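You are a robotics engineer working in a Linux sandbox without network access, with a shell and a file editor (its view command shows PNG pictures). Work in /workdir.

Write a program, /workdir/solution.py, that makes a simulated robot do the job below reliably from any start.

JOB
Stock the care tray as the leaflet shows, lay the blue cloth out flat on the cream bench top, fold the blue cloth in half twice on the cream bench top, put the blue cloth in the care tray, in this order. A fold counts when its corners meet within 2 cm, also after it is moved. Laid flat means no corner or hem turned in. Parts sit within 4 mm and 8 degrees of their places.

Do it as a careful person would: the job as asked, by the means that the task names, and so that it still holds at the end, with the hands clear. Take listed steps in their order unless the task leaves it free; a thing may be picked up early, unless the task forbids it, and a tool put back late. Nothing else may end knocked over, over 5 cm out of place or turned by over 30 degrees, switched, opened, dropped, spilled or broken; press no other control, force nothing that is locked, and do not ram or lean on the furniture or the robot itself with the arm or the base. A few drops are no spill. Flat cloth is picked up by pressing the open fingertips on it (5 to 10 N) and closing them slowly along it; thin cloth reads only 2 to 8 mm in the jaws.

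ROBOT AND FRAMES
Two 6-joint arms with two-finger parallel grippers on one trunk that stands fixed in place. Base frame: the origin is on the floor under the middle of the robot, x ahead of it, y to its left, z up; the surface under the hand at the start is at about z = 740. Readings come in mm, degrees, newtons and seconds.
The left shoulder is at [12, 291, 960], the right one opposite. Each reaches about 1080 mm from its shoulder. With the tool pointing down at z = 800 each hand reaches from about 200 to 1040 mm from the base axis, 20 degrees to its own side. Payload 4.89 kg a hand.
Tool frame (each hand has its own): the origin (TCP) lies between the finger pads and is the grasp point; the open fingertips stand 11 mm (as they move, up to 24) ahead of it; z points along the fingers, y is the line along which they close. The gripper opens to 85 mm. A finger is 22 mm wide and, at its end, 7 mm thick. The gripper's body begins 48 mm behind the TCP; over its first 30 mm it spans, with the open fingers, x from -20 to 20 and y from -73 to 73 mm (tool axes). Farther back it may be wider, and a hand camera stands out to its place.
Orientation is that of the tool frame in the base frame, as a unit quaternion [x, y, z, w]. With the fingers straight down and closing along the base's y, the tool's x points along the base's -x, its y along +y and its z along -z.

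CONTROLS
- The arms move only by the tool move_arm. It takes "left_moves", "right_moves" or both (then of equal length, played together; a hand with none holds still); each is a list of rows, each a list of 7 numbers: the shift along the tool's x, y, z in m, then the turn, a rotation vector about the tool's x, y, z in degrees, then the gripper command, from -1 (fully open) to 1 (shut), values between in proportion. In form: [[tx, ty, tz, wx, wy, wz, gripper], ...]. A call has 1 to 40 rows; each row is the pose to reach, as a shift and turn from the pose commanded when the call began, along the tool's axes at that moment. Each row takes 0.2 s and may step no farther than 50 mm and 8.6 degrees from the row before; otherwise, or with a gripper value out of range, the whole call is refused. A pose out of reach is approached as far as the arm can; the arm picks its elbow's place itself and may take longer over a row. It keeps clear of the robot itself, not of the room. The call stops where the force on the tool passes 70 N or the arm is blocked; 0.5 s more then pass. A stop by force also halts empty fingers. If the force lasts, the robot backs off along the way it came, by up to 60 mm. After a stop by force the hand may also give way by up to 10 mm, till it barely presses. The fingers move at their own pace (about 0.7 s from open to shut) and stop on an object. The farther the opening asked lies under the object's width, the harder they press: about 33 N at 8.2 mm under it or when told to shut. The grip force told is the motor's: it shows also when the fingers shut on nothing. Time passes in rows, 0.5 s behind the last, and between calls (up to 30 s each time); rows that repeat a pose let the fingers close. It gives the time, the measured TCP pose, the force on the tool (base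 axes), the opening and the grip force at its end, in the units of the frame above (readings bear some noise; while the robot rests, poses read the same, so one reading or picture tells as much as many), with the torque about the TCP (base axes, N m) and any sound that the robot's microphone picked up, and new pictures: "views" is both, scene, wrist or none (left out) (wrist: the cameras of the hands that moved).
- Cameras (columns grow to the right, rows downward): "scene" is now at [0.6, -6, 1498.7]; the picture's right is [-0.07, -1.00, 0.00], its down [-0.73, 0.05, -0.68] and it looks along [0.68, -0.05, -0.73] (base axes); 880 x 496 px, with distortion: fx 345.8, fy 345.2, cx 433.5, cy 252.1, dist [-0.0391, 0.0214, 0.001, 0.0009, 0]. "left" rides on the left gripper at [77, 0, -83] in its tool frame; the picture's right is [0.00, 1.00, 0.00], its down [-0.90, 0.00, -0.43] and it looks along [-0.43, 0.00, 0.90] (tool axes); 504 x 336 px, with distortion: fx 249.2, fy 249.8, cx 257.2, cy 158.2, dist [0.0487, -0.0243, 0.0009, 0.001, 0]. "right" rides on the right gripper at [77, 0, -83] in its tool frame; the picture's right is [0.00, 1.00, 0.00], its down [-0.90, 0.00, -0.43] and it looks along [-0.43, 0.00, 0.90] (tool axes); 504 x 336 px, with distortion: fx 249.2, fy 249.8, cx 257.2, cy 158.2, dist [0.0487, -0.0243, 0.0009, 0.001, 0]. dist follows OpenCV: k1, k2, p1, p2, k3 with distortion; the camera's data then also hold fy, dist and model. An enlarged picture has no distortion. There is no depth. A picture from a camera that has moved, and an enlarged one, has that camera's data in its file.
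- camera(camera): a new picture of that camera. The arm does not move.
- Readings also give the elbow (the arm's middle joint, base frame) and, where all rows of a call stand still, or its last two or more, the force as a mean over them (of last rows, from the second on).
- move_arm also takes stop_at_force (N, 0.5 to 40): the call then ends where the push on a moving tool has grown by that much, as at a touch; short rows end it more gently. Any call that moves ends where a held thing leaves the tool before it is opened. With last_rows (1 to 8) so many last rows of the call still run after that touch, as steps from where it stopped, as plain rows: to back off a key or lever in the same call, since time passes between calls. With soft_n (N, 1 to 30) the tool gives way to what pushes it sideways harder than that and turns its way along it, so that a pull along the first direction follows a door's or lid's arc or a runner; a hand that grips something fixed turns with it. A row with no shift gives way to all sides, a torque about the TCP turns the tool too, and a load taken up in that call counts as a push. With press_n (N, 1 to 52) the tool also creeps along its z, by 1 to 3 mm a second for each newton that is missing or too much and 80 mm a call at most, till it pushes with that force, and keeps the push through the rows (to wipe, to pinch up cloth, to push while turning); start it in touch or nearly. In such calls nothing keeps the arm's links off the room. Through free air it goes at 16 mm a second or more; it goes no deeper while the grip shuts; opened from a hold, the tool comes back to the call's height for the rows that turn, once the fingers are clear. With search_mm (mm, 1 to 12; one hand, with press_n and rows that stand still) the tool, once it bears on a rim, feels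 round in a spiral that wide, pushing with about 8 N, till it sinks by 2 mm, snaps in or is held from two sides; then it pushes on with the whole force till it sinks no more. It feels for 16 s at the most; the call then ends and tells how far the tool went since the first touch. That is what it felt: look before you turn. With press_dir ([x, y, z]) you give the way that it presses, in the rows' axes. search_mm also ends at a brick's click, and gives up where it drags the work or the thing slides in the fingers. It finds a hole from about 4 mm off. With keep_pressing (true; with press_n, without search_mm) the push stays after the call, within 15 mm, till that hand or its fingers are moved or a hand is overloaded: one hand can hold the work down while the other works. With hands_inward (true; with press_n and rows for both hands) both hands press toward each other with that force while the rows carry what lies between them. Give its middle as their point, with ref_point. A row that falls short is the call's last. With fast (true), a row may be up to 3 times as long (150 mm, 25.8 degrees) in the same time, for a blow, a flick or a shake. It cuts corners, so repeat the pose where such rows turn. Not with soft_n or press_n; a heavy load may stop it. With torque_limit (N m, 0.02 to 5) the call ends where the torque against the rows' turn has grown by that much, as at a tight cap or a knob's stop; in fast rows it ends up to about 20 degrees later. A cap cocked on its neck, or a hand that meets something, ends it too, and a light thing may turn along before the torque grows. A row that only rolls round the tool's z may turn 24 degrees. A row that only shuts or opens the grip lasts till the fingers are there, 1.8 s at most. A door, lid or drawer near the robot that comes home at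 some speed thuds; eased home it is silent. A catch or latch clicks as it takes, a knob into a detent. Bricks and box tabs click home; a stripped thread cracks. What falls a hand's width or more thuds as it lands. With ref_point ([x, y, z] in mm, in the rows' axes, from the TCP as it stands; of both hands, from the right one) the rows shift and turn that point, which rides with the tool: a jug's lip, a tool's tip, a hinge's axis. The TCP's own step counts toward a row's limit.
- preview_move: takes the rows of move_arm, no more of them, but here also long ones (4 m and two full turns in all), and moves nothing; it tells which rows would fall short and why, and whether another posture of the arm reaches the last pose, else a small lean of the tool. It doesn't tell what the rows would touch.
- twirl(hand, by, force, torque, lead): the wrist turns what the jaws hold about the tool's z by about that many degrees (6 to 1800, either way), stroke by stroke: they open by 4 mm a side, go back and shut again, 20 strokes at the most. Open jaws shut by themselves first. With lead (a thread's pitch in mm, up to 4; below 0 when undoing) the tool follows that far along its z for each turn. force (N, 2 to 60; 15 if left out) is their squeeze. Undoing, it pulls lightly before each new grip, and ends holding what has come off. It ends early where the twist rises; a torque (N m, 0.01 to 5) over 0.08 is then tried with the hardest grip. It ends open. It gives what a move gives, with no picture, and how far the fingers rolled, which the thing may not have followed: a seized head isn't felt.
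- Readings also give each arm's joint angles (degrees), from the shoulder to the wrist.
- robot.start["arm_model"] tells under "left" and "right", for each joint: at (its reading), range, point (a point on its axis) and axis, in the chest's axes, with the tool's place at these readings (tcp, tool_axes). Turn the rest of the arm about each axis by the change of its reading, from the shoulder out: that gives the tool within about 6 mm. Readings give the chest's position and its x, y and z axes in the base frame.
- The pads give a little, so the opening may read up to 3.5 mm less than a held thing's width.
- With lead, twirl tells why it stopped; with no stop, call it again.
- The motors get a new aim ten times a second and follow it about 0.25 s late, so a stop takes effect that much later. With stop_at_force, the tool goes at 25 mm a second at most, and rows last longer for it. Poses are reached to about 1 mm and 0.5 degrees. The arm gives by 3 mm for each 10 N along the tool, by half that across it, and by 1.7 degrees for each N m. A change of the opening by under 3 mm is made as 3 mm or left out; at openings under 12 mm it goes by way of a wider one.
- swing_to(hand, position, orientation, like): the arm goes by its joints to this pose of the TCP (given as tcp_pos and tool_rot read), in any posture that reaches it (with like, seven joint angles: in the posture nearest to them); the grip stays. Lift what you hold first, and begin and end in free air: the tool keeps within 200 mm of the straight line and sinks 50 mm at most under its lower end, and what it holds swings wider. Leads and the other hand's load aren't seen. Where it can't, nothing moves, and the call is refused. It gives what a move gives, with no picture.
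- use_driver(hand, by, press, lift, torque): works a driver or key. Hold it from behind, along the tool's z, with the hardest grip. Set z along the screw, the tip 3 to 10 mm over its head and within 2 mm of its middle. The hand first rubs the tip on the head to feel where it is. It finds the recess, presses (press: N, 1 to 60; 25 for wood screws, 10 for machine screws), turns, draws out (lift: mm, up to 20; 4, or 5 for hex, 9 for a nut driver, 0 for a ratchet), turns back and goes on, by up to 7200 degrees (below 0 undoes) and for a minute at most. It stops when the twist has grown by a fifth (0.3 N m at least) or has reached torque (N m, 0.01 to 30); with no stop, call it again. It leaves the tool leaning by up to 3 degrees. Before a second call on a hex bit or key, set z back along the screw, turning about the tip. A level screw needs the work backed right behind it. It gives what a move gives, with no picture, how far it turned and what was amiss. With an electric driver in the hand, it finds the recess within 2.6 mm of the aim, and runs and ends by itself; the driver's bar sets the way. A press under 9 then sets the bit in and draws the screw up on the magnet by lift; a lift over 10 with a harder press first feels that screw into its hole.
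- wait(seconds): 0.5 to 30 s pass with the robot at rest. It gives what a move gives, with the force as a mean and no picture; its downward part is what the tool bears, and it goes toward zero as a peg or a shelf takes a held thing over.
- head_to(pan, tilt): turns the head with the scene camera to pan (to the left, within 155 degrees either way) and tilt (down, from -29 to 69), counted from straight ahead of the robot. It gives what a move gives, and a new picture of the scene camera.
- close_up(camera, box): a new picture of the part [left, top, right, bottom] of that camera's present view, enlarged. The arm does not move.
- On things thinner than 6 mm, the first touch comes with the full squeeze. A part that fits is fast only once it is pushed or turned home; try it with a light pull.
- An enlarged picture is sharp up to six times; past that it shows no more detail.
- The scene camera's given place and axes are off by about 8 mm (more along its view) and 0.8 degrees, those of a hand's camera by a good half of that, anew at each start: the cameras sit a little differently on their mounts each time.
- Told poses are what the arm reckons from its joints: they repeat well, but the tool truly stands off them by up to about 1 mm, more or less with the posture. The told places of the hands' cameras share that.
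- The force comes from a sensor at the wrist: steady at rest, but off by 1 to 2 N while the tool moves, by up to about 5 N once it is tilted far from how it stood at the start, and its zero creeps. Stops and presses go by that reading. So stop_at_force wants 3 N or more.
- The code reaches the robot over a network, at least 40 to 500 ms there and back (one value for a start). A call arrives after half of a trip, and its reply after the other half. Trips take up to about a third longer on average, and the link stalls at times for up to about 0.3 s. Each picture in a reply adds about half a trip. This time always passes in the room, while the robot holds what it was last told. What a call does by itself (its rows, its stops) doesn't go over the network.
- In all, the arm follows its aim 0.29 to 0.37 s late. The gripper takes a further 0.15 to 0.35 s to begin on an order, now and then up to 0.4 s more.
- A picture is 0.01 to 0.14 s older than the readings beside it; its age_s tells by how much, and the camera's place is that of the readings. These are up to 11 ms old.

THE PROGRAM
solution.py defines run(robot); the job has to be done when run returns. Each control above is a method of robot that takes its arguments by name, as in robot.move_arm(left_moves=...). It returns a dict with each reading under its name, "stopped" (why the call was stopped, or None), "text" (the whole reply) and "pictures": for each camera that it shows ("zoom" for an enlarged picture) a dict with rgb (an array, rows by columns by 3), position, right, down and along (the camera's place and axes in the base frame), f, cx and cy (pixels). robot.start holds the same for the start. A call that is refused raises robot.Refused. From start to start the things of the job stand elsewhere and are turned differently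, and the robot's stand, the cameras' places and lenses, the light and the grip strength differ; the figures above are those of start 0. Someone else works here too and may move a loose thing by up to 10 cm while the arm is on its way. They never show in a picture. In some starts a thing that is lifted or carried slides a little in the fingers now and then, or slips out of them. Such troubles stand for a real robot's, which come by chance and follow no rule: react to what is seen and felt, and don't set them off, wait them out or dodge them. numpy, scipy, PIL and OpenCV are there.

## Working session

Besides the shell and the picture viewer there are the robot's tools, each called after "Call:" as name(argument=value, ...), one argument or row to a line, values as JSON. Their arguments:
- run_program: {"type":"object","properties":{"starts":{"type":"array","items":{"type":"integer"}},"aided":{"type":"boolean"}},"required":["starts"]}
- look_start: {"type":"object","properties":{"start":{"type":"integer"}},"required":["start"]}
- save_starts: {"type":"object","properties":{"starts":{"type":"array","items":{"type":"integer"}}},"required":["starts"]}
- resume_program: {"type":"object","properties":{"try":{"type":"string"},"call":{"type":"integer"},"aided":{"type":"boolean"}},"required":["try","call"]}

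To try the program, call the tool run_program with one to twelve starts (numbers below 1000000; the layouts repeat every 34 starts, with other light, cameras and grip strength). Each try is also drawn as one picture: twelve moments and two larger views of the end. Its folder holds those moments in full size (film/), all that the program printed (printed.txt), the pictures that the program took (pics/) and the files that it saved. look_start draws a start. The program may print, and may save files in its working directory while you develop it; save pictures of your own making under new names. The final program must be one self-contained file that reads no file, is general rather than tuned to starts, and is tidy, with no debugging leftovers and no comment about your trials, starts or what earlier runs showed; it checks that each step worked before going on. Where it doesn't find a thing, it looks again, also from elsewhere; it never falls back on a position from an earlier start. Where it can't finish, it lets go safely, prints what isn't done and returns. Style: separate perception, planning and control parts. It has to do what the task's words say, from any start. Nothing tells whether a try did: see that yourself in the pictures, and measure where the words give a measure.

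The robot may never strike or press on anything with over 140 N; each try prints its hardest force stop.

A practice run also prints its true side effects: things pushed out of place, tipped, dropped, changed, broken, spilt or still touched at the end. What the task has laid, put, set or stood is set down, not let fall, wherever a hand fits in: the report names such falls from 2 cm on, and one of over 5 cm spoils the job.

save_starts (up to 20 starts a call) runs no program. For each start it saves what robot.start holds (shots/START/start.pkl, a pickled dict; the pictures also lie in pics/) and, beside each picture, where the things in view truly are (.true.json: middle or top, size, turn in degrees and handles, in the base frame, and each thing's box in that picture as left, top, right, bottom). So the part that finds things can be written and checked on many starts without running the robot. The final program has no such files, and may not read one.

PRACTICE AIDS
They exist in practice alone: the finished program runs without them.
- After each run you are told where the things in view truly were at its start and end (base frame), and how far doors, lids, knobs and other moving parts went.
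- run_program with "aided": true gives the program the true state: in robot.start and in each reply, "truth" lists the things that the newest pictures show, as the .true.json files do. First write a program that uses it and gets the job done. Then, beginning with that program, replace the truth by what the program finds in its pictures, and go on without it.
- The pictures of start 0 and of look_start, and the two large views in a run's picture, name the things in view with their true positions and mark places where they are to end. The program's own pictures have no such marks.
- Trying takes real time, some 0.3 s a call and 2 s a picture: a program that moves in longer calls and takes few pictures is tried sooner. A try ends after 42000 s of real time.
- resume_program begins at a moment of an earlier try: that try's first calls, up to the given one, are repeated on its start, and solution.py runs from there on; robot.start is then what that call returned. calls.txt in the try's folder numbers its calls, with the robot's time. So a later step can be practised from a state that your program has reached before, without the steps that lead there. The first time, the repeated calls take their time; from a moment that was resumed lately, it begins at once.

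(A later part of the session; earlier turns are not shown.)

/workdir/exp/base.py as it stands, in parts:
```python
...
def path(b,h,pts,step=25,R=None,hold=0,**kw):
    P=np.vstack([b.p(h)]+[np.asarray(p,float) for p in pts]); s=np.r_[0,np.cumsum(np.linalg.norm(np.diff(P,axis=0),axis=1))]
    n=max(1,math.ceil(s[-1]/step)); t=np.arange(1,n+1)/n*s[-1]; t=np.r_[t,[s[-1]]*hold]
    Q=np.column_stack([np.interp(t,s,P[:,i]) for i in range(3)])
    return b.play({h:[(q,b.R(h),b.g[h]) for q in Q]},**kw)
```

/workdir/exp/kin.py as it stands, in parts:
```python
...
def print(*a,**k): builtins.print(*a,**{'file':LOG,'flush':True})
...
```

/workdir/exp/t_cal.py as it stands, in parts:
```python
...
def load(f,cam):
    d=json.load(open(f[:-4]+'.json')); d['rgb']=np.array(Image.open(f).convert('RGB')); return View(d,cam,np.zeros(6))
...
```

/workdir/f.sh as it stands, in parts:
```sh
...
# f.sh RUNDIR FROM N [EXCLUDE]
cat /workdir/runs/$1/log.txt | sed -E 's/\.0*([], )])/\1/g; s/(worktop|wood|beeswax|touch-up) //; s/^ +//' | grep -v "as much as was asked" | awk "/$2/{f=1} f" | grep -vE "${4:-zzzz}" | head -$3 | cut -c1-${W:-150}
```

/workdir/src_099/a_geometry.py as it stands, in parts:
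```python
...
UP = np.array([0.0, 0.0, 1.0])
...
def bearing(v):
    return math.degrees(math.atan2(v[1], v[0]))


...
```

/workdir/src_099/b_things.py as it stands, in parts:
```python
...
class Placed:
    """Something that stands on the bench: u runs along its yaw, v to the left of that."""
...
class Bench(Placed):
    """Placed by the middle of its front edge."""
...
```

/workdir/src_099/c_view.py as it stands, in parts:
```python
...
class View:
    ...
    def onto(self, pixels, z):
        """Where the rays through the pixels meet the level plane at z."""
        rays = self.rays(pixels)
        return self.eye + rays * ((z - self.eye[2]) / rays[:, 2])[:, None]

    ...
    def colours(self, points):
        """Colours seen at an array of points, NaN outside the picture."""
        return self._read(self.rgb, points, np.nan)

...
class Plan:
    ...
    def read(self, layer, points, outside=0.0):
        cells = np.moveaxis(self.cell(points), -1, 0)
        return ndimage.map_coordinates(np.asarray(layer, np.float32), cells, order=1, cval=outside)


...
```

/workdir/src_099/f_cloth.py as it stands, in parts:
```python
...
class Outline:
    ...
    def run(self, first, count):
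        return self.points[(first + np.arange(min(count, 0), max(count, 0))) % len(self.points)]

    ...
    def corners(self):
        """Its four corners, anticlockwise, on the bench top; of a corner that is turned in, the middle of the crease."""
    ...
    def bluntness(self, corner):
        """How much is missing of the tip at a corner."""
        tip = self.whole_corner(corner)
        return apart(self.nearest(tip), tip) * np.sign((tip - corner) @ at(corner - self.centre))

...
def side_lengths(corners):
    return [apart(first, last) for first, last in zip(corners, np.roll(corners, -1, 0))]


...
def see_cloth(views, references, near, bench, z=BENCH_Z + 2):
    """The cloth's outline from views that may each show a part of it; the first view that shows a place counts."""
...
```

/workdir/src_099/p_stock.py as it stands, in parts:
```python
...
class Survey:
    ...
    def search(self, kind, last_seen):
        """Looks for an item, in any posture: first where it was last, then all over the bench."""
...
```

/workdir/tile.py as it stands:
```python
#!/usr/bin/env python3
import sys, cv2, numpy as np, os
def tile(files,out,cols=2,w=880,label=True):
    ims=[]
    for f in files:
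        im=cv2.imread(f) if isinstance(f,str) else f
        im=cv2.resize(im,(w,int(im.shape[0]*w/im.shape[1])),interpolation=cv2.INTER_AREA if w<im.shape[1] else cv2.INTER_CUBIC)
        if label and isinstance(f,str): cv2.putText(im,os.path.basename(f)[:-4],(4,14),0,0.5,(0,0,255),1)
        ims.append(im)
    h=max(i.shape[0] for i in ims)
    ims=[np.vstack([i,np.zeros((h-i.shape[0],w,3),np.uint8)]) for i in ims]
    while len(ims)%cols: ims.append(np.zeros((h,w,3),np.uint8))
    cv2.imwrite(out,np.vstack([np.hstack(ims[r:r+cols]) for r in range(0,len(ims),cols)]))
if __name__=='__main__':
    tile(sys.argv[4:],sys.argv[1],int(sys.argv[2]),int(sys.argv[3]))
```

Call:
run_program(
  starts=[133,134,135,136,137,138,139,140,141,142,143,144],
)

```text
start 133: the program ran to its end; ended at 830 s after 497 calls; force stops 0; side effects: none; picture: runs/099_start133/film.png
truly, at the start (base frame, mm): care tray middle [691.0, -191.0, 760.0], turned -85.0 degrees; worktop oil bottle middle [662.0, -422.0, 793.0], turned 115.0 degrees; wood soap bottle middle [878.0, -443.0, 789.0], turned -126.0 degrees; beeswax jar middle [776.0, -506.0, 766.0], turned -89.0 degrees; touch-up stick middle [908.0, -235.0, 775.0], turned -120.0 degrees; touch-up pen middle [985.0, -131.0, 776.0], turned -68.0 degrees; blue cloth middle [808.0, 96.0, 760.0], its own corners [[779.0, 212.0, 742.0], [766.0, 109.0, 741.0], [907.0, 1.0, 741.0], [755.0, 105.0, 787.0]], 20% lying open; cream bench top top [930.0, -50.0, 740.0], turned -90.0 degrees; care tray top [686.0, -146.0, 746.0], turned -85.0 degrees
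truly, at the end (base frame, mm): care tray middle [691.0, -191.0, 760.0], turned -85.0 degrees; worktop oil bottle middle [778.0, -290.0, 799.0], turned -85.0 degrees; wood soap bottle middle [725.0, -294.0, 795.0], turned -85.0 degrees; beeswax jar middle [669.0, -298.0, 772.0], turned -85.0 degrees; touch-up stick middle [611.0, -277.0, 781.0], turned -140.0 degrees; touch-up pen middle [616.0, -329.0, 782.0], turned -37.0 degrees; blue cloth middle [682.0, -143.0, 750.0], its own corners [[619.0, -224.0, 750.0], [622.0, -215.0, 754.0], [625.0, -225.0, 750.0], [626.0, -222.0, 749.0]], 26% lying open; cream bench top top [930.0, -50.0, 740.0], turned -90.0 degrees; care tray top [686.0, -146.0, 746.0], turned -85.0 degrees
Done: the tray is stocked, and the cloth lies folded in it.

start 134: the program ran to its end; ended at 974 s after 481 calls; force stops 0; side effects: none; picture: runs/099_start134/film.png
truly, at the start (base frame, mm): care tray middle [630.0, -137.0, 760.0], turned -86.0 degrees; worktop oil bottle middle [671.0, -550.0, 793.0], turned -157.0 degrees; wood soap bottle middle [791.0, -14.0, 789.0], turned -64.0 degrees; beeswax jar middle [724.0, -435.0, 766.0], turned 84.0 degrees; touch-up stick middle [826.0, -206.0, 775.0], turned -151.0 degrees; touch-up pen middle [893.0, -1.0, 776.0], turned -56.0 degrees; blue cloth middle [710.0, 195.0, 757.0], its own corners [[683.0, 304.0, 741.0], [684.0, 194.0, 741.0], [807.0, 80.0, 746.0], [646.0, 237.0, 743.0]], 25% lying open; cream bench top top [880.0, 0.0, 740.0], turned -90.0 degrees; care tray top [627.0, -91.0, 746.0], turned -86.0 degrees
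truly, at the end (base frame, mm): care tray middle [630.0, -137.0, 760.0], turned -86.0 degrees; worktop oil bottle middle [715.0, -236.0, 799.0], turned -86.0 degrees; wood soap bottle middle [664.0, -241.0, 795.0], turned -87.0 degrees; beeswax jar middle [605.0, -244.0, 772.0], turned -86.0 degrees; touch-up stick middle [548.0, -222.0, 781.0], turned 169.0 degrees; touch-up pen middle [552.0, -274.0, 782.0], turned -137.0 degrees; blue cloth middle [620.0, -90.0, 749.0], its own corners [[550.0, -160.0, 752.0], [557.0, -166.0, 758.0], [552.0, -161.0, 756.0], [553.0, -161.0, 751.0]], 26% lying open; cream bench top top [880.0, 0.0, 740.0], turned -90.0 degrees; care tray top [627.0, -91.0, 746.0], turned -86.0 degrees
Done: the tray is stocked, and the cloth lies folded in it.

start 135: the program ran to its end; ended at 3079 s after 1512 calls; force stops 0; side effects: none; picture: runs/099_start135/film.png
truly, at the start (base frame, mm): care tray middle [628.0, -160.0, 760.0], turned -89.0 degrees; worktop oil bottle middle [840.0, -249.0, 793.0], turned -178.0 degrees; wood soap bottle middle [844.0, -174.0, 789.0], turned 121.0 degrees; beeswax jar middle [649.0, -440.0, 766.0], turned -82.0 degrees; touch-up stick middle [923.0, -396.0, 775.0], turned 78.0 degrees; touch-up pen middle [915.0, -101.0, 776.0], turned -80.0 degrees; blue cloth middle [719.0, 216.0, 758.0], its own corners [[705.0, 331.0, 741.0], [697.0, 222.0, 741.0], [805.0, 92.0, 743.0], [655.0, 248.0, 741.0]], 28% lying open; cream bench top top [880.0, 0.0, 740.0], turned -90.0 degrees; care tray top [627.0, -114.0, 746.0], turned -89.0 degrees
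truly, at the end (base frame, mm): care tray middle [628.0, -160.0, 760.0], turned -89.0 degrees; worktop oil bottle middle [708.0, -264.0, 799.0], turned -90.0 degrees; wood soap bottle middle [655.0, -264.0, 795.0], turned -89.0 degrees; beeswax jar middle [598.0, -265.0, 772.0], turned -89.0 degrees; touch-up stick middle [542.0, -241.0, 781.0], turned 58.0 degrees; touch-up pen middle [543.0, -293.0, 782.0], turned -49.0 degrees; blue cloth middle [616.0, -110.0, 749.0], its own corners [[551.0, -189.0, 749.0], [553.0, -183.0, 754.0], [546.0, -181.0, 747.0], [546.0, -180.0, 752.0]], 27% lying open; cream bench top top [880.0, 0.0, 740.0], turned -90.0 degrees; care tray top [627.0, -114.0, 746.0], turned -89.0 degrees
Beginning again with the cloth: the corners of the first fold do not meet.
Beginning again with the cloth: the corners of the second fold do not meet.
Beginning again with the cloth: the corners of the second fold do not meet.
Done: the tray is stocked, and the cloth lies folded in it.

start 136: the program ran to its end; ended at 1185 s after 702 calls; force stops 0; side effects: none; picture: runs/099_start136/film.png
truly, at the start (base frame, mm): care tray middle [657.0, -250.0, 760.0], turned -94.0 degrees; worktop oil bottle middle [721.0, -503.0, 793.0], turned 64.0 degrees; wood soap bottle middle [525.0, -538.0, 789.0], turned -122.0 degrees; beeswax jar middle [616.0, -499.0, 766.0], turned 174.0 degrees; touch-up stick middle [866.0, -277.0, 775.0], turned 145.0 degrees; touch-up pen middle [886.0, -156.0, 776.0], turned -83.0 degrees; blue cloth middle [673.0, 76.0, 758.0], its own corners [[610.0, 171.0, 741.0], [649.0, 75.0, 741.0], [789.0, 17.0, 741.0], [631.0, 72.0, 782.0]], 20% lying open; cream bench top top [880.0, -100.0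, 740.0], turned -90.0 degrees; care tray top [661.0, -204.0, 746.0], turned -94.0 degrees
truly, at the end (base frame, mm): care tray middle [657.0, -250.0, 760.0], turned -94.0 degrees; worktop oil bottle middle [727.0, -360.0, 799.0], turned -94.0 degrees; wood soap bottle middle [675.0, -357.0, 795.0], turned -95.0 degrees; beeswax jar middle [618.0, -352.0, 772.0], turned -93.0 degrees; touch-up stick middle [565.0, -322.0, 781.0], turned 115.0 degrees; touch-up pen middle [561.0, -375.0, 782.0], turned -63.0 degrees; blue cloth middle [654.0, -205.0, 749.0], its own corners [[578.0, -272.0, 748.0], [585.0, -267.0, 756.0], [577.0, -266.0, 747.0], [577.0, -265.0, 750.0]], 27% lying open; cream bench top top [880.0, -100.0, 740.0], turned -90.0 degrees; care tray top [661.0, -204.0, 746.0], turned -94.0 degrees
Done: the tray is stocked, and the cloth lies folded in it.

start 137: the program ran to its end; ended at 4222 s after 2328 calls; force stops 0; side effects: none; picture: runs/099_start137/film.png
truly, at the start (base frame, mm): care tray middle [660.0, -220.0, 760.0], turned -90.0 degrees; worktop oil bottle middle [703.0, -525.0, 793.0], turned -90.0 degrees; wood soap bottle middle [539.0, -427.0, 789.0], turned -2.0 degrees; beeswax jar middle [886.0, -215.0, 766.0], turned -69.0 degrees; touch-up stick middle [895.0, -307.0, 775.0], turned -139.0 degrees; touch-up pen middle [897.0, -132.0, 776.0], turned -73.0 degrees; blue cloth middle [661.0, 143.0, 757.0], its own corners [[657.0, 269.0, 741.0], [666.0, 164.0, 740.0], [752.0, 32.0, 741.0], [601.0, 159.0, 741.0]], 26% lying open; cream bench top top [880.0, -50.0, 740.0], turned -90.0 degrees; care tray top [660.0, -174.0, 746.0], turned -90.0 degrees
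truly, at the end (base frame, mm): care tray middle [660.0, -220.0, 760.0], turned -90.0 degrees; worktop oil bottle middle [738.0, -326.0, 799.0], turned -90.0 degrees; wood soap bottle middle [686.0, -325.0, 795.0], turned -90.0 degrees; beeswax jar middle [628.0, -325.0, 772.0], turned -90.0 degrees; touch-up stick middle [573.0, -299.0, 781.0], turned -170.0 degrees; touch-up pen middle [573.0, -350.0, 782.0], turned -43.0 degrees; blue cloth middle [655.0, -171.0, 749.0], its own corners [[586.0, -243.0, 750.0], [612.0, -215.0, 749.0], [584.0, -238.0, 751.0], [585.0, -242.0, 757.0]], 26% lying open; cream bench top top [880.0, -50.0, 740.0], turned -90.0 degrees; care tray top [660.0, -174.0, 746.0], turned -90.0 degrees
Done: the tray is stocked, and the cloth lies folded in it.

start 138: the program ran to its end; ended at 1324 s after 720 calls; force stops 0; side effects: none; picture: runs/099_start138/film.png
truly, at the start (base frame, mm): care tray middle [654.0, -105.0, 760.0], turned -93.0 degrees; worktop oil bottle middle [717.0, -393.0, 793.0], turned -23.0 degrees; wood soap bottle middle [629.0, -412.0, 789.0], turned -64.0 degrees; beeswax jar middle [867.0, -240.0, 766.0], turned -28.0 degrees; touch-up stick middle [845.0, 21.0, 775.0], turned -83.0 degrees; touch-up pen middle [809.0, 86.0, 776.0], turned -92.0 degrees; blue cloth middle [702.0, 305.0, 757.0], its own corners [[629.0, 402.0, 741.0], [664.0, 311.0, 743.0], [813.0, 267.0, 741.0], [689.0, 310.0, 780.0]], 19% lying open; cream bench top top [880.0, 100.0, 740.0], turned -90.0 degrees; care tray top [657.0, -59.0, 746.0], turned -93.0 degrees
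truly, at the end (base frame, mm): care tray middle [654.0, -105.0, 760.0], turned -93.0 degrees; worktop oil bottle middle [728.0, -214.0, 799.0], turned -92.0 degrees; wood soap bottle middle [675.0, -211.0, 795.0], turned -93.0 degrees; beeswax jar middle [618.0, -208.0, 772.0], turned -93.0 degrees; touch-up stick middle [563.0, -180.0, 781.0], turned -103.0 degrees; touch-up pen middle [562.0, -231.0, 782.0], turned 178.0 degrees; blue cloth middle [652.0, -57.0, 749.0], its own corners [[576.0, -121.0, 751.0], [586.0, -129.0, 753.0], [582.0, -127.0, 753.0], [576.0, -118.0, 750.0]], 28% lying open; cream bench top top [880.0, 100.0, 740.0], turned -90.0 degrees; care tray top [657.0, -59.0, 746.0], turned -93.0 degrees
Beginning again with the cloth: it does not lie folded in the tray.
Done: the tray is stocked, and the cloth lies folded in it.

start 139: the program ran to its end; ended at 773 s after 460 calls; force stops 0; side effects: none; picture: runs/099_start139/film.png
truly, at the start (base frame, mm): care tray middle [660.0, 20.0, 760.0], turned -84.0 degrees; worktop oil bottle middle [848.0, -160.0, 793.0], turned 93.0 degrees; wood soap bottle middle [830.0, -77.0, 789.0], turned -95.0 degrees; beeswax jar middle [670.0, -195.0, 766.0], turned 24.0 degrees; touch-up stick middle [783.0, -199.0, 775.0], turned -11.0 degrees; touch-up pen middle [814.0, 35.0, 776.0], turned -77.0 degrees; blue cloth middle [683.0, 417.0, 759.0], its own corners [[677.0, 545.0, 744.0], [655.0, 428.0, 741.0], [767.0, 329.0, 741.0], [648.0, 416.0, 785.0]], 19% lying open; cream bench top top [880.0, 200.0, 740.0], turned -90.0 degrees; care tray top [655.0, 66.0, 746.0], turned -84.0 degrees
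truly, at the end (base frame, mm): care tray middle [660.0, 20.0, 760.0], turned -84.0 degrees; worktop oil bottle middle [748.0, -76.0, 799.0], turned -84.0 degrees; wood soap bottle middle [696.0, -81.0, 795.0], turned -85.0 degrees; beeswax jar middle [641.0, -87.0, 772.0], turned -85.0 degrees; touch-up stick middle [581.0, -67.0, 781.0], turned -42.0 degrees; touch-up pen middle [587.0, -118.0, 782.0], turned -56.0 degrees; blue cloth middle [659.0, 77.0, 750.0], its own corners [[589.0, -2.0, 754.0], [591.0, -11.0, 751.0], [594.0, -11.0, 750.0], [692.0, 156.0, 747.0]], 27% lying open; cream bench top top [880.0, 200.0, 740.0], turned -90.0 degrees; care tray top [655.0, 66.0, 746.0], turned -84.0 degrees
Done: the tray is stocked, and the cloth lies folded in it.

start 140: the program ran to its end; ended at 956 s after 578 calls; force stops 0; side effects: none; picture: runs/099_start140/film.png
truly, at the start (base frame, mm): care tray middle [640.0, -70.0, 760.0], turned -96.0 degrees; worktop oil bottle middle [858.0, -146.0, 793.0], turned -87.0 degrees; wood soap bottle middle [714.0, -287.0, 789.0], turned 97.0 degrees; beeswax jar middle [537.0, -362.0, 766.0], turned 64.0 degrees; touch-up stick middle [835.0, 27.0, 775.0], turned -139.0 degrees; touch-up pen middle [859.0, -16.0, 776.0], turned -117.0 degrees; blue cloth middle [676.0, 261.0, 756.0], its own corners [[654.0, 382.0, 745.0], [667.0, 281.0, 740.0], [799.0, 201.0, 749.0], [592.0, 263.0, 741.0]], 28% lying open; cream bench top top [880.0, 100.0, 740.0], turned -90.0 degrees; care tray top [645.0, -25.0, 746.0], turned -96.0 degrees
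truly, at the end (base frame, mm): care tray middle [640.0, -70.0, 760.0], turned -96.0 degrees; worktop oil bottle middle [707.0, -183.0, 799.0], turned -96.0 degrees; wood soap bottle middle [655.0, -178.0, 795.0], turned -96.0 degrees; beeswax jar middle [597.0, -173.0, 772.0], turned -95.0 degrees; touch-up stick middle [545.0, -140.0, 781.0], turned -158.0 degrees; touch-up pen middle [539.0, -192.0, 782.0], turned -93.0 degrees; blue cloth middle [641.0, -22.0, 749.0], its own corners [[564.0, -83.0, 751.0], [567.0, -80.0, 750.0], [561.0, -88.0, 749.0], [564.0, -87.0, 747.0]], 26% lying open; cream bench top top [880.0, 100.0, 740.0], turned -90.0 degrees; care tray top [645.0, -25.0, 746.0], turned -96.0 degrees
Done: the tray is stocked, and the cloth lies folded in it.

start 141: the program ran to its end; ended at 1812 s after 1039 calls; force stops 0; side effects: none; picture: runs/099_start141/film.png
truly, at the start (base frame, mm): care tray middle [641.0, -109.0, 760.0], turned 94.0 degrees; worktop oil bottle middle [837.0, -325.0, 793.0], turned 130.0 degrees; wood soap bottle middle [842.0, -204.0, 789.0], turned 120.0 degrees; beeswax jar middle [608.0, -475.0, 766.0], turned 176.0 degrees; touch-up stick middle [728.0, -374.0, 775.0], turned 6.0 degrees; touch-up pen middle [857.0, 44.0, 776.0], turned -121.0 degrees; blue cloth middle [648.0, 223.0, 760.0], its own corners [[657.0, 346.0, 743.0], [670.0, 245.0, 741.0], [715.0, 98.0, 741.0], [623.0, 270.0, 785.0]], 20% lying open; cream bench top top [880.0, 50.0, 740.0], turned -90.0 degrees; care tray top [644.0, -155.0, 746.0], turned 94.0 degrees
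truly, at the end (base frame, mm): care tray middle [641.0, -109.0, 760.0], turned 94.0 degrees; worktop oil bottle middle [557.0, -8.0, 799.0], turned 92.0 degrees; wood soap bottle middle [609.0, -7.0, 795.0], turned 95.0 degrees; beeswax jar middle [666.0, -3.0, 772.0], turned 94.0 degrees; touch-up stick middle [724.0, -24.0, 781.0], turned -121.0 degrees; touch-up pen middle [719.0, 27.0, 782.0], turned 158.0 degrees; blue cloth middle [644.0, -153.0, 749.0], its own corners [[583.0, -229.0, 753.0], [575.0, -229.0, 748.0], [586.0, -231.0, 748.0], [579.0, -229.0, 751.0]], 26% lying open; cream bench top top [880.0, 50.0, 740.0], turned -90.0 degrees; care tray top [644.0, -155.0, 746.0], turned 94.0 degrees
Beginning again with the cloth: the corners of the second fold do not meet.
Done: the tray is stocked, and the cloth lies folded in it.

start 142: the program ran to its end; ended at 720 s after 448 calls; force stops 0; side effects: none; picture: runs/099_start142/film.png
truly, at the start (base frame, mm): care tray middle [684.0, -161.0, 760.0], turned -91.0 degrees; worktop oil bottle middle [868.0, -190.0, 793.0], turned -43.0 degrees; wood soap bottle middle [795.0, -368.0, 789.0], turned -171.0 degrees; beeswax jar middle [632.0, -370.0, 766.0], turned -156.0 degrees; touch-up stick middle [781.0, -466.0, 775.0], turned -48.0 degrees; touch-up pen middle [936.0, -128.0, 776.0], turned -121.0 degrees; blue cloth middle [698.0, 179.0, 756.0], its own corners [[686.0, 300.0, 743.0], [708.0, 211.0, 741.0], [780.0, 74.0, 741.0], [709.0, 237.0, 779.0]], 24% lying open; cream bench top top [930.0, 0.0, 740.0], turned -90.0 degrees; care tray top [684.0, -115.0, 746.0], turned -91.0 degrees
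truly, at the end (base frame, mm): care tray middle [684.0, -161.0, 760.0], turned -91.0 degrees; worktop oil bottle middle [761.0, -267.0, 799.0], turned -91.0 degrees; wood soap bottle middle [709.0, -266.0, 795.0], turned -90.0 degrees; beeswax jar middle [650.0, -265.0, 772.0], turned -90.0 degrees; touch-up stick middle [595.0, -238.0, 781.0], turned -69.0 degrees; touch-up pen middle [595.0, -291.0, 782.0], turned -92.0 degrees; blue cloth middle [678.0, -113.0, 749.0], its own corners [[607.0, -184.0, 752.0], [608.0, -184.0, 748.0], [605.0, -183.0, 747.0], [611.0, -178.0, 753.0]], 25% lying open; cream bench top top [930.0, 0.0, 740.0], turned -90.0 degrees; care tray top [684.0, -115.0, 746.0], turned -91.0 degrees
Done: the tray is stocked, and the cloth lies folded in it.

start 143: the program ran to its end; ended at 751 s after 449 calls; force stops 0; side effects: none; picture: runs/099_start143/film.png
truly, at the start (base frame, mm): care tray middle [670.0, -243.0, 760.0], turned -86.0 degrees; worktop oil bottle middle [684.0, -525.0, 793.0], turned 28.0 degrees; wood soap bottle middle [839.0, -501.0, 789.0], turned 20.0 degrees; beeswax jar middle [864.0, -422.0, 766.0], turned 20.0 degrees; touch-up stick middle [657.0, -444.0, 775.0], turned 122.0 degrees; touch-up pen middle [848.0, -135.0, 776.0], turned -67.0 degrees; blue cloth middle [777.0, 97.0, 757.0], its own corners [[780.0, 212.0, 741.0], [757.0, 107.0, 741.0], [841.0, -45.0, 754.0], [719.0, 149.0, 745.0]], 27% lying open; cream bench top top [930.0, -100.0, 740.0], turned -90.0 degrees; care tray top [667.0, -197.0, 746.0], turned -86.0 degrees
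truly, at the end (base frame, mm): care tray middle [670.0, -243.0, 760.0], turned -86.0 degrees; worktop oil bottle middle [754.0, -342.0, 799.0], turned -86.0 degrees; wood soap bottle middle [704.0, -347.0, 795.0], turned -82.0 degrees; beeswax jar middle [647.0, -350.0, 772.0], turned -85.0 degrees; touch-up stick middle [588.0, -328.0, 781.0], turned 112.0 degrees; touch-up pen middle [593.0, -379.0, 782.0], turned -36.0 degrees; blue cloth middle [664.0, -197.0, 750.0], its own corners [[594.0, -270.0, 747.0], [597.0, -268.0, 754.0], [600.0, -275.0, 750.0], [601.0, -269.0, 749.0]], 26% lying open; cream bench top top [930.0, -100.0, 740.0], turned -90.0 degrees; care tray top [667.0, -197.0, 746.0], turned -86.0 degrees
Done: the tray is stocked, and the cloth lies folded in it.

start 144: the program ran to its end; ended at 915 s after 508 calls; force stops 0; side effects: none; picture: runs/099_start144/film.png
truly, at the start (base frame, mm): care tray middle [705.0, -209.0, 760.0], turned -91.0 degrees; worktop oil bottle middle [980.0, -276.0, 793.0], turned 104.0 degrees; wood soap bottle middle [703.0, -453.0, 789.0], turned 131.0 degrees; beeswax jar middle [976.0, -390.0, 766.0], turned 145.0 degrees; touch-up stick middle [781.0, -522.0, 775.0], turned 49.0 degrees; touch-up pen middle [955.0, -92.0, 776.0], turned -64.0 degrees; blue cloth middle [778.0, 158.0, 757.0], its own corners [[722.0, 262.0, 741.0], [740.0, 161.0, 744.0], [865.0, 63.0, 741.0], [850.0, 199.0, 741.0]], 26% lying open; cream bench top top [930.0, -50.0, 740.0], turned -90.0 degrees; care tray top [705.0, -163.0, 746.0], turned -91.0 degrees
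truly, at the end (base frame, mm): care tray middle [705.0, -209.0, 760.0], turned -91.0 degrees; worktop oil bottle middle [782.0, -315.0, 799.0], turned -89.0 degrees; wood soap bottle middle [730.0, -314.0, 795.0], turned -92.0 degrees; beeswax jar middle [671.0, -314.0, 772.0], turned -90.0 degrees; touch-up stick middle [616.0, -287.0, 781.0], turned 39.0 degrees; touch-up pen middle [617.0, -339.0, 782.0], turned -34.0 degrees; blue cloth middle [701.0, -160.0, 749.0], its own corners [[627.0, -231.0, 749.0], [629.0, -229.0, 748.0], [631.0, -231.0, 756.0], [636.0, -232.0, 751.0]], 26% lying open; cream bench top top [930.0, -50.0, 740.0], turned -90.0 degrees; care tray top [705.0, -163.0, 746.0], turned -91.0 degrees
Done: the tray is stocked, and the cloth lies folded in it.
```

```bash
cd /workdir && tail -75 runs/099_start139/calls.txt | awk '{printf "%s:%s:%s ", $1,int($2),substr($4,1,3)}'; echo; ls runs/099_start139/pics/*.png | tail -42 | xargs -n1 basename | paste -sd' '
```

```text
386:611:mov 387:616:mov 388:618:mov 389:618:cam 390:618:clo 391:619:mov 392:620:mov 393:621:cam 394:621:clo 395:625:mov 396:630:mov 397:630:cam 398:630:cam 399:633:mov 400:636:mov 401:640:mov 402:644:mov 403:644:cam 404:644:cam 405:647:mov 406:648:mov 407:651:mov 408:656:mov 409:660:mov 410:660:cam 411:661:clo 412:664:mov 413:664:cam 414:665:clo 415:672:mov 416:677:mov 417:677:cam 418:678:cam 419:679:mov 420:687:mov 421:688:mov 422:692:mov 423:694:mov 424:694:cam 425:695:clo 426:697:mov 427:702:mov 428:703:cam 429:703:cam 430:704:mov 431:708:mov 432:709:mov 433:713:mov 434:715:mov 435:715:cam 436:716:clo 437:717:mov 438:717:cam 439:717:clo 440:722:mov 441:727:mov 442:727:cam 443:727:cam 444:730:mov 445:734:mov 446:738:mov 447:745:mov 448:746:hea 449:751:mov 450:753:mov 451:754:mov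 452:757:mov 453:761:mov 454:765:mov 455:766:cam 456:766:clo 457:768:mov 458:768:cam 459:768:clo 460:772:mov 
398_right.png 405_left.png 406_zoom.png 408_left.png 409_zoom.png 411_left.png 412_zoom.png 415_left.png 416_right.png 423_left.png 424_zoom.png 427_left.png 428_right.png 434_left.png 435_zoom.png 438_left.png 439_zoom.png 443_left.png 444_right.png 449_left.png 450_right.png 456_left.png 457_zoom.png 460_left.png 461_zoom.png 464_left.png 465_right.png 471_left.png 472_zoom.png 476_left.png 477_right.png 483_left.png 484_zoom.png 486_left.png 487_zoom.png 490_left.png 491_right.png 497_scene.png 504_left.png 505_zoom.png 507_left.png 508_zoom.png
```

```bash
cd /workdir && python3 tile.py v/a.png 4 470 runs/099_start139/pics/{439_zoom,457_zoom,461_zoom,472_zoom,484_zoom,487_zoom,490_left,491_right,497_scene,505_zoom,507_left,508_zoom}.png
```

```text
(no output)
```

View /workdir/v/a.png

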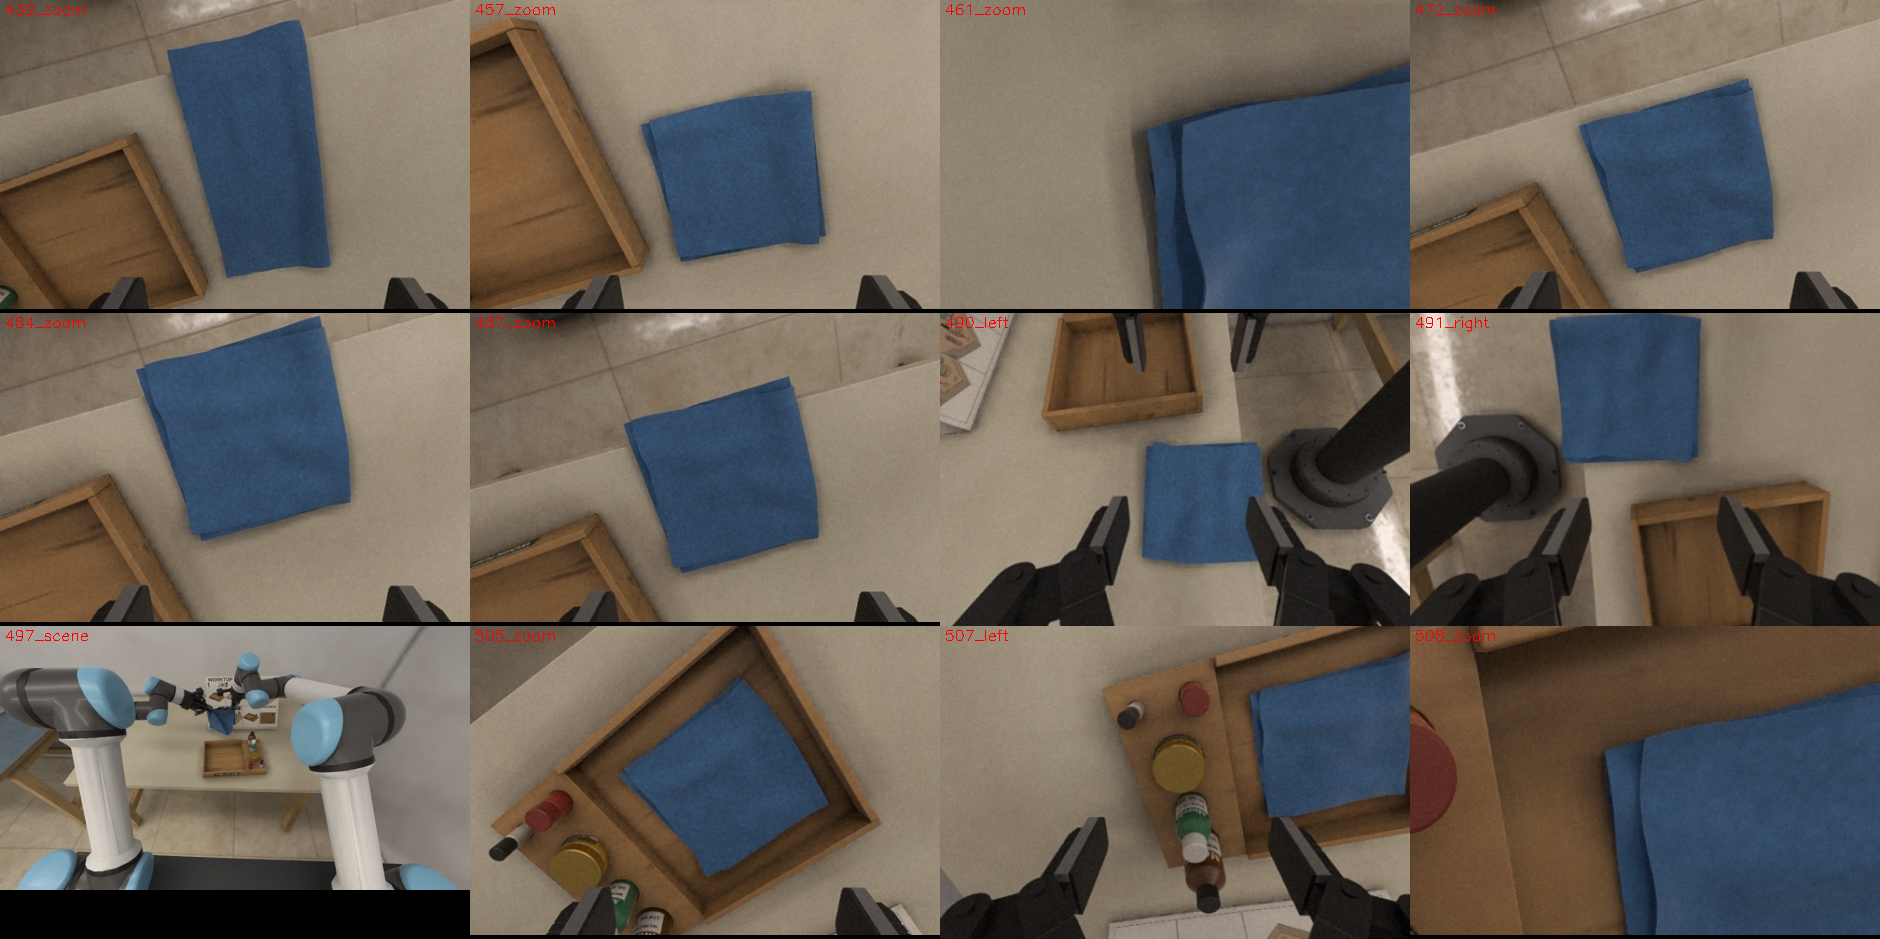

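```bash
cd /workdir && python3 - <<'E'
import glob,re
for f in sorted(glob.glob('runs/0[89][0-9]_*/log.txt')):
    L=open(f).read().split('\n'); last=None; hang=''
    for l in L:
        if ' clasped ' in l: last=l
        if ' hang ' in l: hang=l
        if 'GAP stow' in l and last:
            m=re.search(r'clasped \(\(([\d.]+) [\d.]+\) \(([\d.]+)',last)
            g=re.search(r'GAP stow (\d+|\(\(\d+.*?\(\d+)',l).group(1)
            if f[5:8]>='085': print(f[5:-8].replace('start',''),m.group(1)[:3],m.group(2)[:3],'gap',g[:5],end=' | ')
E
grep -n "def glance_at_tray" -A22 src/p_stock.py; tail -75 runs/099_start137/calls.txt | head -1; ls runs/099_start137/pics/*.png | wc -l
```

```text
086_78 3.6 2.9 gap 10 | 220:    def glance_at_tray(self):
221-        """Follows the stocked tray from the head alone, while the hands are busy."""
222-        control, world = self.control, self.world
223-        known, view = world.tray, control.turn_head(world.tray.centre)
224-        if not tray_unmoved(view, self.reference(view), known):
225-            self.find_tray()
226-            view = control.look_closely("scene", world.tray.centre, 220)
227-            found = match_border(view, self.reference(view), world.tray)
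228-            world.tray = found if apart(found.centre, known.centre) + 2 * abs(wrap(found.yaw - known.yaw)) > 18 else known
229-            t = truth("care tray"); note("TRAY GLANCE", found.centre, found.yaw, known.centre, known.yaw, t and (t["centre"], t["yaw"]))
230-
231-
232-class Handling:
233-    """Takes, carries and puts down the items."""
234-
235-    def __init__(self, control, survey):
236-        self.control, self.survey, self.world = control, survey, control.world
237-        self.skin, self.last_seen, self.misses = None, {}, 0
238-
239-    def take(self, hand, item, pose_for, opening):
240-        """Grips an item, measured once more from over it; pose_for gives the hand's pose for the item."""
241-        control, kind = self.control, item.kind
242-        pose = pose_for(item)
2254 4073.0 s move_arm
844Traceback (most recent call last):
  File "<stdin>", line 9, in <module>
AttributeError: 'NoneType' object has no attribute 'group'
```

```bash
cd /workdir && python3 - <<'E'
import glob,re
for f in sorted(glob.glob('runs/0[89][0-9]_*/log.txt')):
    L=open(f).read().split('\n'); last=None
    for l in L:
        if ' clasped ' in l: last=l
        if 'GAP stow' in l and last:
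            m=re.search(r'clasped \(\(([\d.]+) [\d.]+\) \(([\d.]+)',last)
            g=re.search(r'GAP stow \(*(\d+)',l)
            if m and g: print(f[5:-8].replace('start',''),m.group(1)[:3],m.group(2)[:3],'gap',g.group(1),end=' | ')
E
echo; grep -h "CLASP\|clasped\| hang " runs/096_start12[1-6]/log.txt | grep -B2 " hang " | sed -E 's/\.0*([], )])/\1/g' | cut -c1-190
```

```text
086_78 3.6 2.9 gap 10 | 086_79 4.5 3.5 gap 14 | 086_80 5.5 3.3 gap 9 | 086_81 6.7 3.1 gap 15 | 086_82 3.1 3.1 gap 13 | 086_84 4.4 3.2 gap 18 | 086_85 6.9 3.7 gap 55 | 086_85 4.4 3.2 gap 25 | 086_86 5.4 3.7 gap 10 | 086_87 6.7 3.6 gap 8 | 086_88 7.6 4.0 gap 14 | 086_89 6.1 3.6 gap 11 | 086_90 4.3 3.6 gap 13 | 093_112 7.2 3.6 gap 49 | 093_113 6.6 2.1 gap 18 | 095_104 3.2 4.0 gap 14 | 095_109 3.5 3.2 gap 10 | 095_112 4.3 3.6 gap 20 | 095_114 6.4 3.3 gap 13 | 095_115 5.2 3.2 gap 8 | 095_116 4.4 3.1 gap 15 | 095_117 3.2 3.6 gap 8 | 095_118 4.5 3.6 gap 7 | 095_119 4.9 3.1 gap 11 | 096_121 3.8 3.1 gap 5 | 096_122 6.8 3.1 gap 9 | 096_123 3.2 2.9 gap 15 | 096_124 3.2 2.9 gap 15 | 096_125 7.2 2.4 gap 81 | 096_126 3.9 4.4 gap 9 | 096_127 4.7 3.7 gap 12 | 096_128 4.6 4.2 gap 11 | 096_130 4.4 2.9 gap 14 | 096_131 4.0 3.7 gap 13 | 
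  815 #438 CLASP 35.6 [[-15,205],[-17,62],[128,60],[133,206]] true [[-19,61,-0],[-19,60,-1],[-19,61,4],[-20,63,1]]
  836 #446 clasped ((3.80 5.43) (3.10 4.63)) [[-15,64,14],[-14,62,12],[-16,64,15],[-17,66,15]]
  854 #452 PIC 452 hang [[1,-66,-10],[0,-67,-11],[2,-66,-9],[1,-64,-8]]
--
  762 #421 CLASP 23.2 [[-19,134],[-17,-7],[132,-7],[126,141]] true [[-16,-9,0],[-19,-7,-3],[-15,-10,-10],[-18,-8,1]]
  781 #429 clasped ((6.80 6.94) (3.10 8.41)) [[-13,-8,18],[-15,-6,19],[-14,-9,17],[-15,-6,20]]
  798 #435 PIC 435 hang [[2,-69,-6],[1,-68,-5],[1,-70,-6],[2,-67,-5]]
--
  998 #554 CLASP 4.82 [[-22,195],[-17,53],[125,57],[120,204]] true [[-18,48,-9],[-20,63,-5],[-19,58,-10],[-23,55,-3]]
 1018 #562 clasped ((3.20 2.51) (2.90 4.39)) [[-19,49,13],[-18,65,13],[-19,61,13],[-22,58,16]]
 1034 #568 PIC 568 hang [[-0,-74,-6],[1,-58,-3],[-0,-63,-4],[0,-65,-1]]
--
  804 #478 CLASP 42.3 [[-20,193],[-16,52],[127,61],[121,206]] true [[-18,48,-2],[-15,62,-7],[-16,57,-9],[-14,58,2]]
  823 #486 clasped ((3.20 10.7) (2.90 6.49)) [[-13,49,14],[-12,63,13],[-12,58,13],[-10,57,13]]
  838 #492 PIC 492 hang [[2,-66,-8],[2,-53,-10],[2,-58,-10],[4,-59,-13]]
--
 1540 #926 CLASP 1.67 [[-17,212],[-19,61],[124,61],[124,217]] true [[-11,83,-5],[-21,62,7],[-20,63,-5],[-15,82,-6]]
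 1558 #934 clasped ((7.20 2) (2.40 3.05)) [[-16,87,-4],[-23,65,16],[-21,65,14],[-21,85,2]]
 1573 #940 PIC 940 hang [[12,82,-38],[1,-70,-0],[-0,-70,-1],[43,13,-37]]
--
  712 #439 CLASP 22 [[-17,214],[-17,74],[131,78],[125,225]] true [[-18,75,2],[-15,74,0],[-17,71,-2],[-7,72,0]]
  730 #447 clasped ((3.90 10.2) (4.40 5.31)) [[-17,77,19],[-14,76,15],[-15,72,15],[-6,72,7]]
  746 #453 PIC 453 hang [[3,-67,-3],[3,-68,-9],[2,-72,-8],[4,-71,-18]]
```

```bash
cd /workdir && python3 - <<'E'
import cv2,numpy as np
d='runs/099_start139/pics/'
def crop(f,x0,y0,x1,y1,n):
    im=cv2.imread(d+f+'.png'); h,w=im.shape[:2]; c=im[int(y0*h):int(y1*h),int(x0*w):int(x1*w)]; c=cv2.resize(c,(480,int(480*c.shape[0]/c.shape[1])),interpolation=cv2.INTER_CUBIC); cv2.imwrite('v/%s.png'%n,(c*1.4).clip(0,255).astype(np.uint8))
crop('484_zoom',.2,.05,.5,.45,'k1'); crop('490_left',.55,.35,.8,.68,'k2'); crop('491_right',.22,.3,.47,.63,'k3'); crop('497_scene',.38,.12,.58,.44,'k4')
E
ls runs/099_start137/pics/*.png | sort -V | tail -62 | xargs -n1 basename | sed 's/.png//' | paste -sd' '; python3 tile.py v/a.png 4 480 v/k[1-4].png
```

```text
2252_zoom 2255_left 2256_right 2262_left 2263_zoom 2265_left 2266_zoom 2269_left 2270_right 2276_left 2277_zoom 2280_left 2281_right 2287_left 2288_zoom 2290_left 2291_zoom 2294_left 2295_right 2300_left 2301_right 2307_left 2308_zoom 2310_left 2311_zoom 2314_right 2315_zoom 2318_left 2319_right 2325_left 2326_zoom 2329_left 2330_right 2336_left 2337_zoom 2339_left 2340_zoom 2343_left 2344_right 2350_left 2351_right 2357_left 2358_zoom 2361_right 2362_zoom 2365_left 2366_right 2372_left 2373_zoom 2376_left 2377_right 2383_left 2384_zoom 2386_left 2387_zoom 2390_left 2391_right 2396_scene 2403_right 2404_zoom 2406_right 2407_zoom
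```

View /workdir/v/a.png

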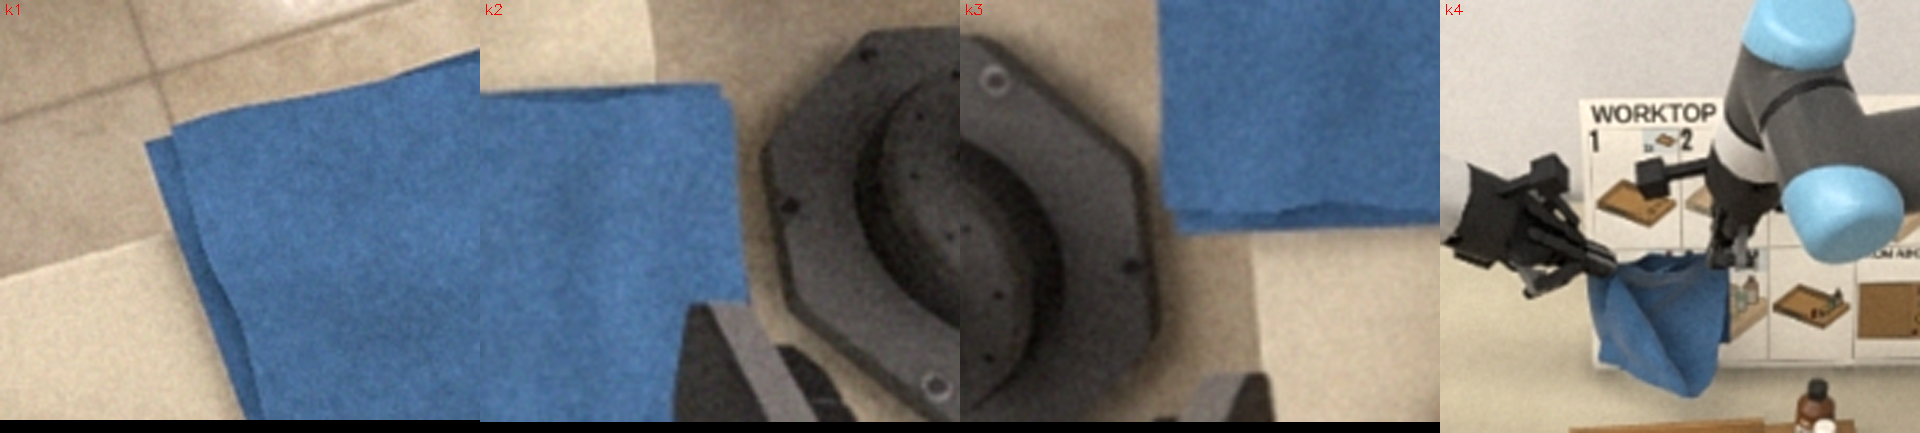

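```bash
cd /workdir && grep -h "CLASP\|clasped\| hang " runs/0{86,93,95,96}_*/log.txt | grep -B1 " hang " | grep clasped | sed -E 's/.*\)\) //; s/\.//g' | python3 -c "
import sys,numpy as np
print([sorted((-np.array(eval(l))[:,0]).tolist())[::3] for l in sys.stdin])"; python3 - <<'E'
import glob,os,subprocess,json
fs=sorted(glob.glob('/workdir/runs/099_start137/pics/*_zoom.png'),key=lambda f:int(os.path.basename(f).split('_')[0]))
fs=[f for f in fs if int(os.path.basename(f).split('_')[0])>230]
hi=[f for f in fs if json.load(open(f[:-4]+'.json'))['position'][2]>1130]
print(len(hi)); pick=[hi[i] for i in (2,3,4,8,12,20,30,45,60,80,100,120)]+hi[-14:-6:3]+fs[-9:-8]+fs[-2:]
subprocess.run(['python3','tile.py','v/a.png','6','320']+pick)
E
```

```text
[[16, 20], [18, 21], [9, 18], [11, 21], [14, 17], [12, 24], [3, 21], [-3, 17], [20, 22], [11, 15], [8, 16], [17, 19], [6, 17], [-19, 13], [-75, 16], [15, 20], [18, 21], [7, 19], [5, 19], [16, 20], [11, 19], [16, 23], [15, 18], [12, 15], [14, 17], [14, 17], [13, 15], [18, 22], [10, 13], [16, 23], [6, 17], [14, 20], [17, 21], [15, 23], [10, 18]]
175
```

View /workdir/v/a.png

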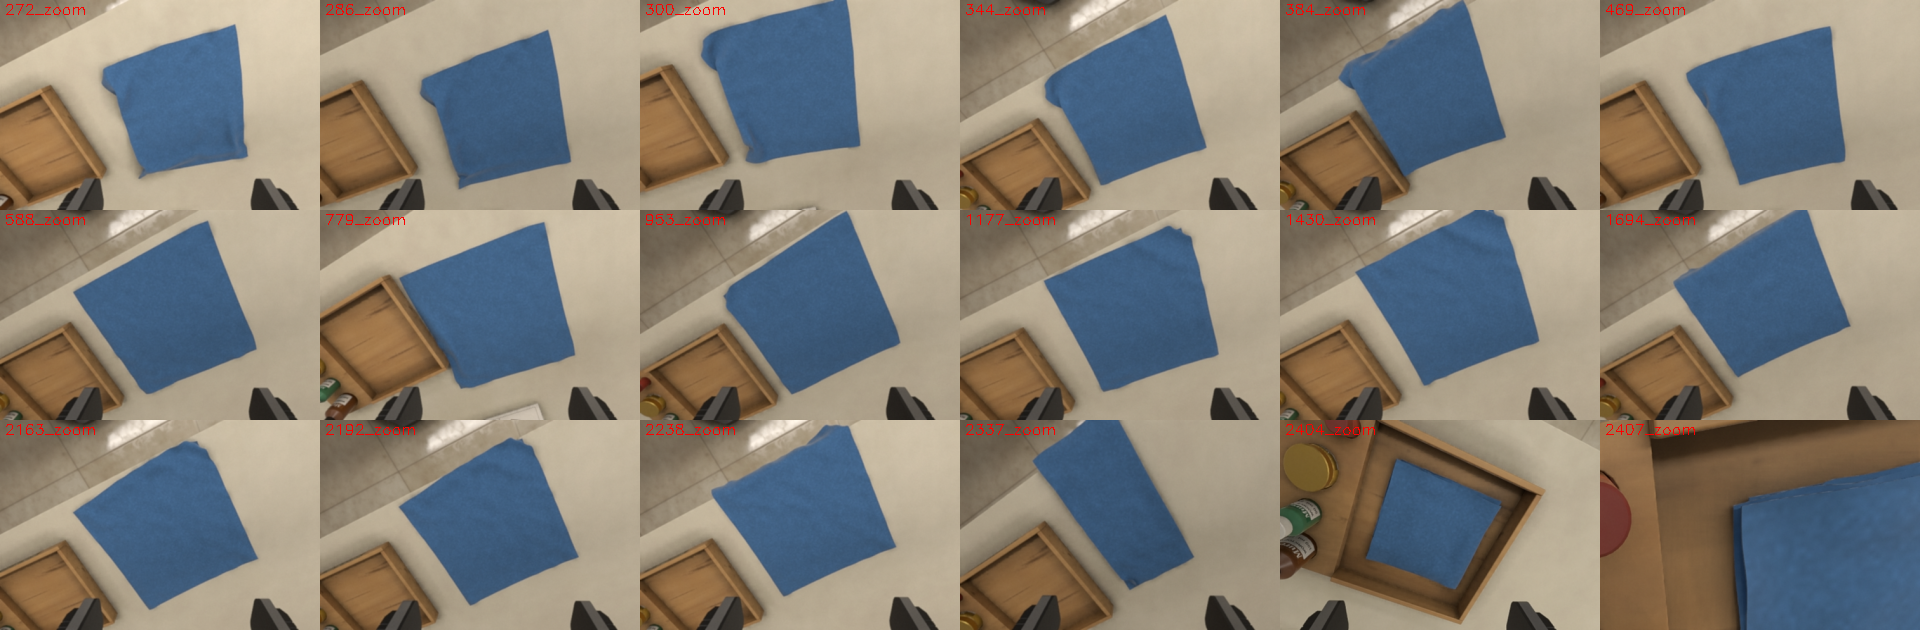

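```bash
cd /workdir && cat > exp/t_knot.py <<'E'
import sys; args=sys.argv[1:]; __name__='m'
exec(open('/workdir/exp/t_cal.py').read())
import subprocess
run=args[0]; lo,hi,every=map(int,args[1:4])
num=lambda f:int(os.path.basename(f).split('_')[0])
fs=[f for f in sorted(glob.glob('runs/%s/pics/*_zoom.png'%run),key=num) if lo<=num(f)<=hi and json.load(open(f[:-4]+'.json'))['position'][2]>1130][::every]
bench=Bench((300,0,740),0); out=[]
for f in fs:
    v=load(f,'left'); ref=np.median(v.rgb[v.rgb.sum(2)>np.percentile(v.rgb.sum(2),60)],0)
    o=see_cloth([v],[ref],v.onto(v.size/2,740)[0],bench)
    K=o.corners(); b,i=max((o.bluntness(c),i) for i,c in enumerate(K)); fr=Placed(K[i],bearing(K[i]-o.centre)-45)
    s=np.arange(35,-85,-0.5); P=fr.centre+UP*2+s[:,None,None]*fr.axes[0]+s[:,None]*fr.axes[1]
    im=np.nan_to_num(v.colours(P)); im=((im-35)*2.2).clip(0,255).astype(np.uint8)[:,:,::-1]
    n='v/q%d_b%d_s%d.png'%(num(f),b,min(side_lengths(K))); cv2.imwrite(n,im); out.append(n)
subprocess.run(['python3','tile.py','v/a.png','8','240']+out[:32])
E
python3 exp/t_knot.py 099_start137 240 1000 2; rm -f v/q*.png
```

```text
(no output)
```

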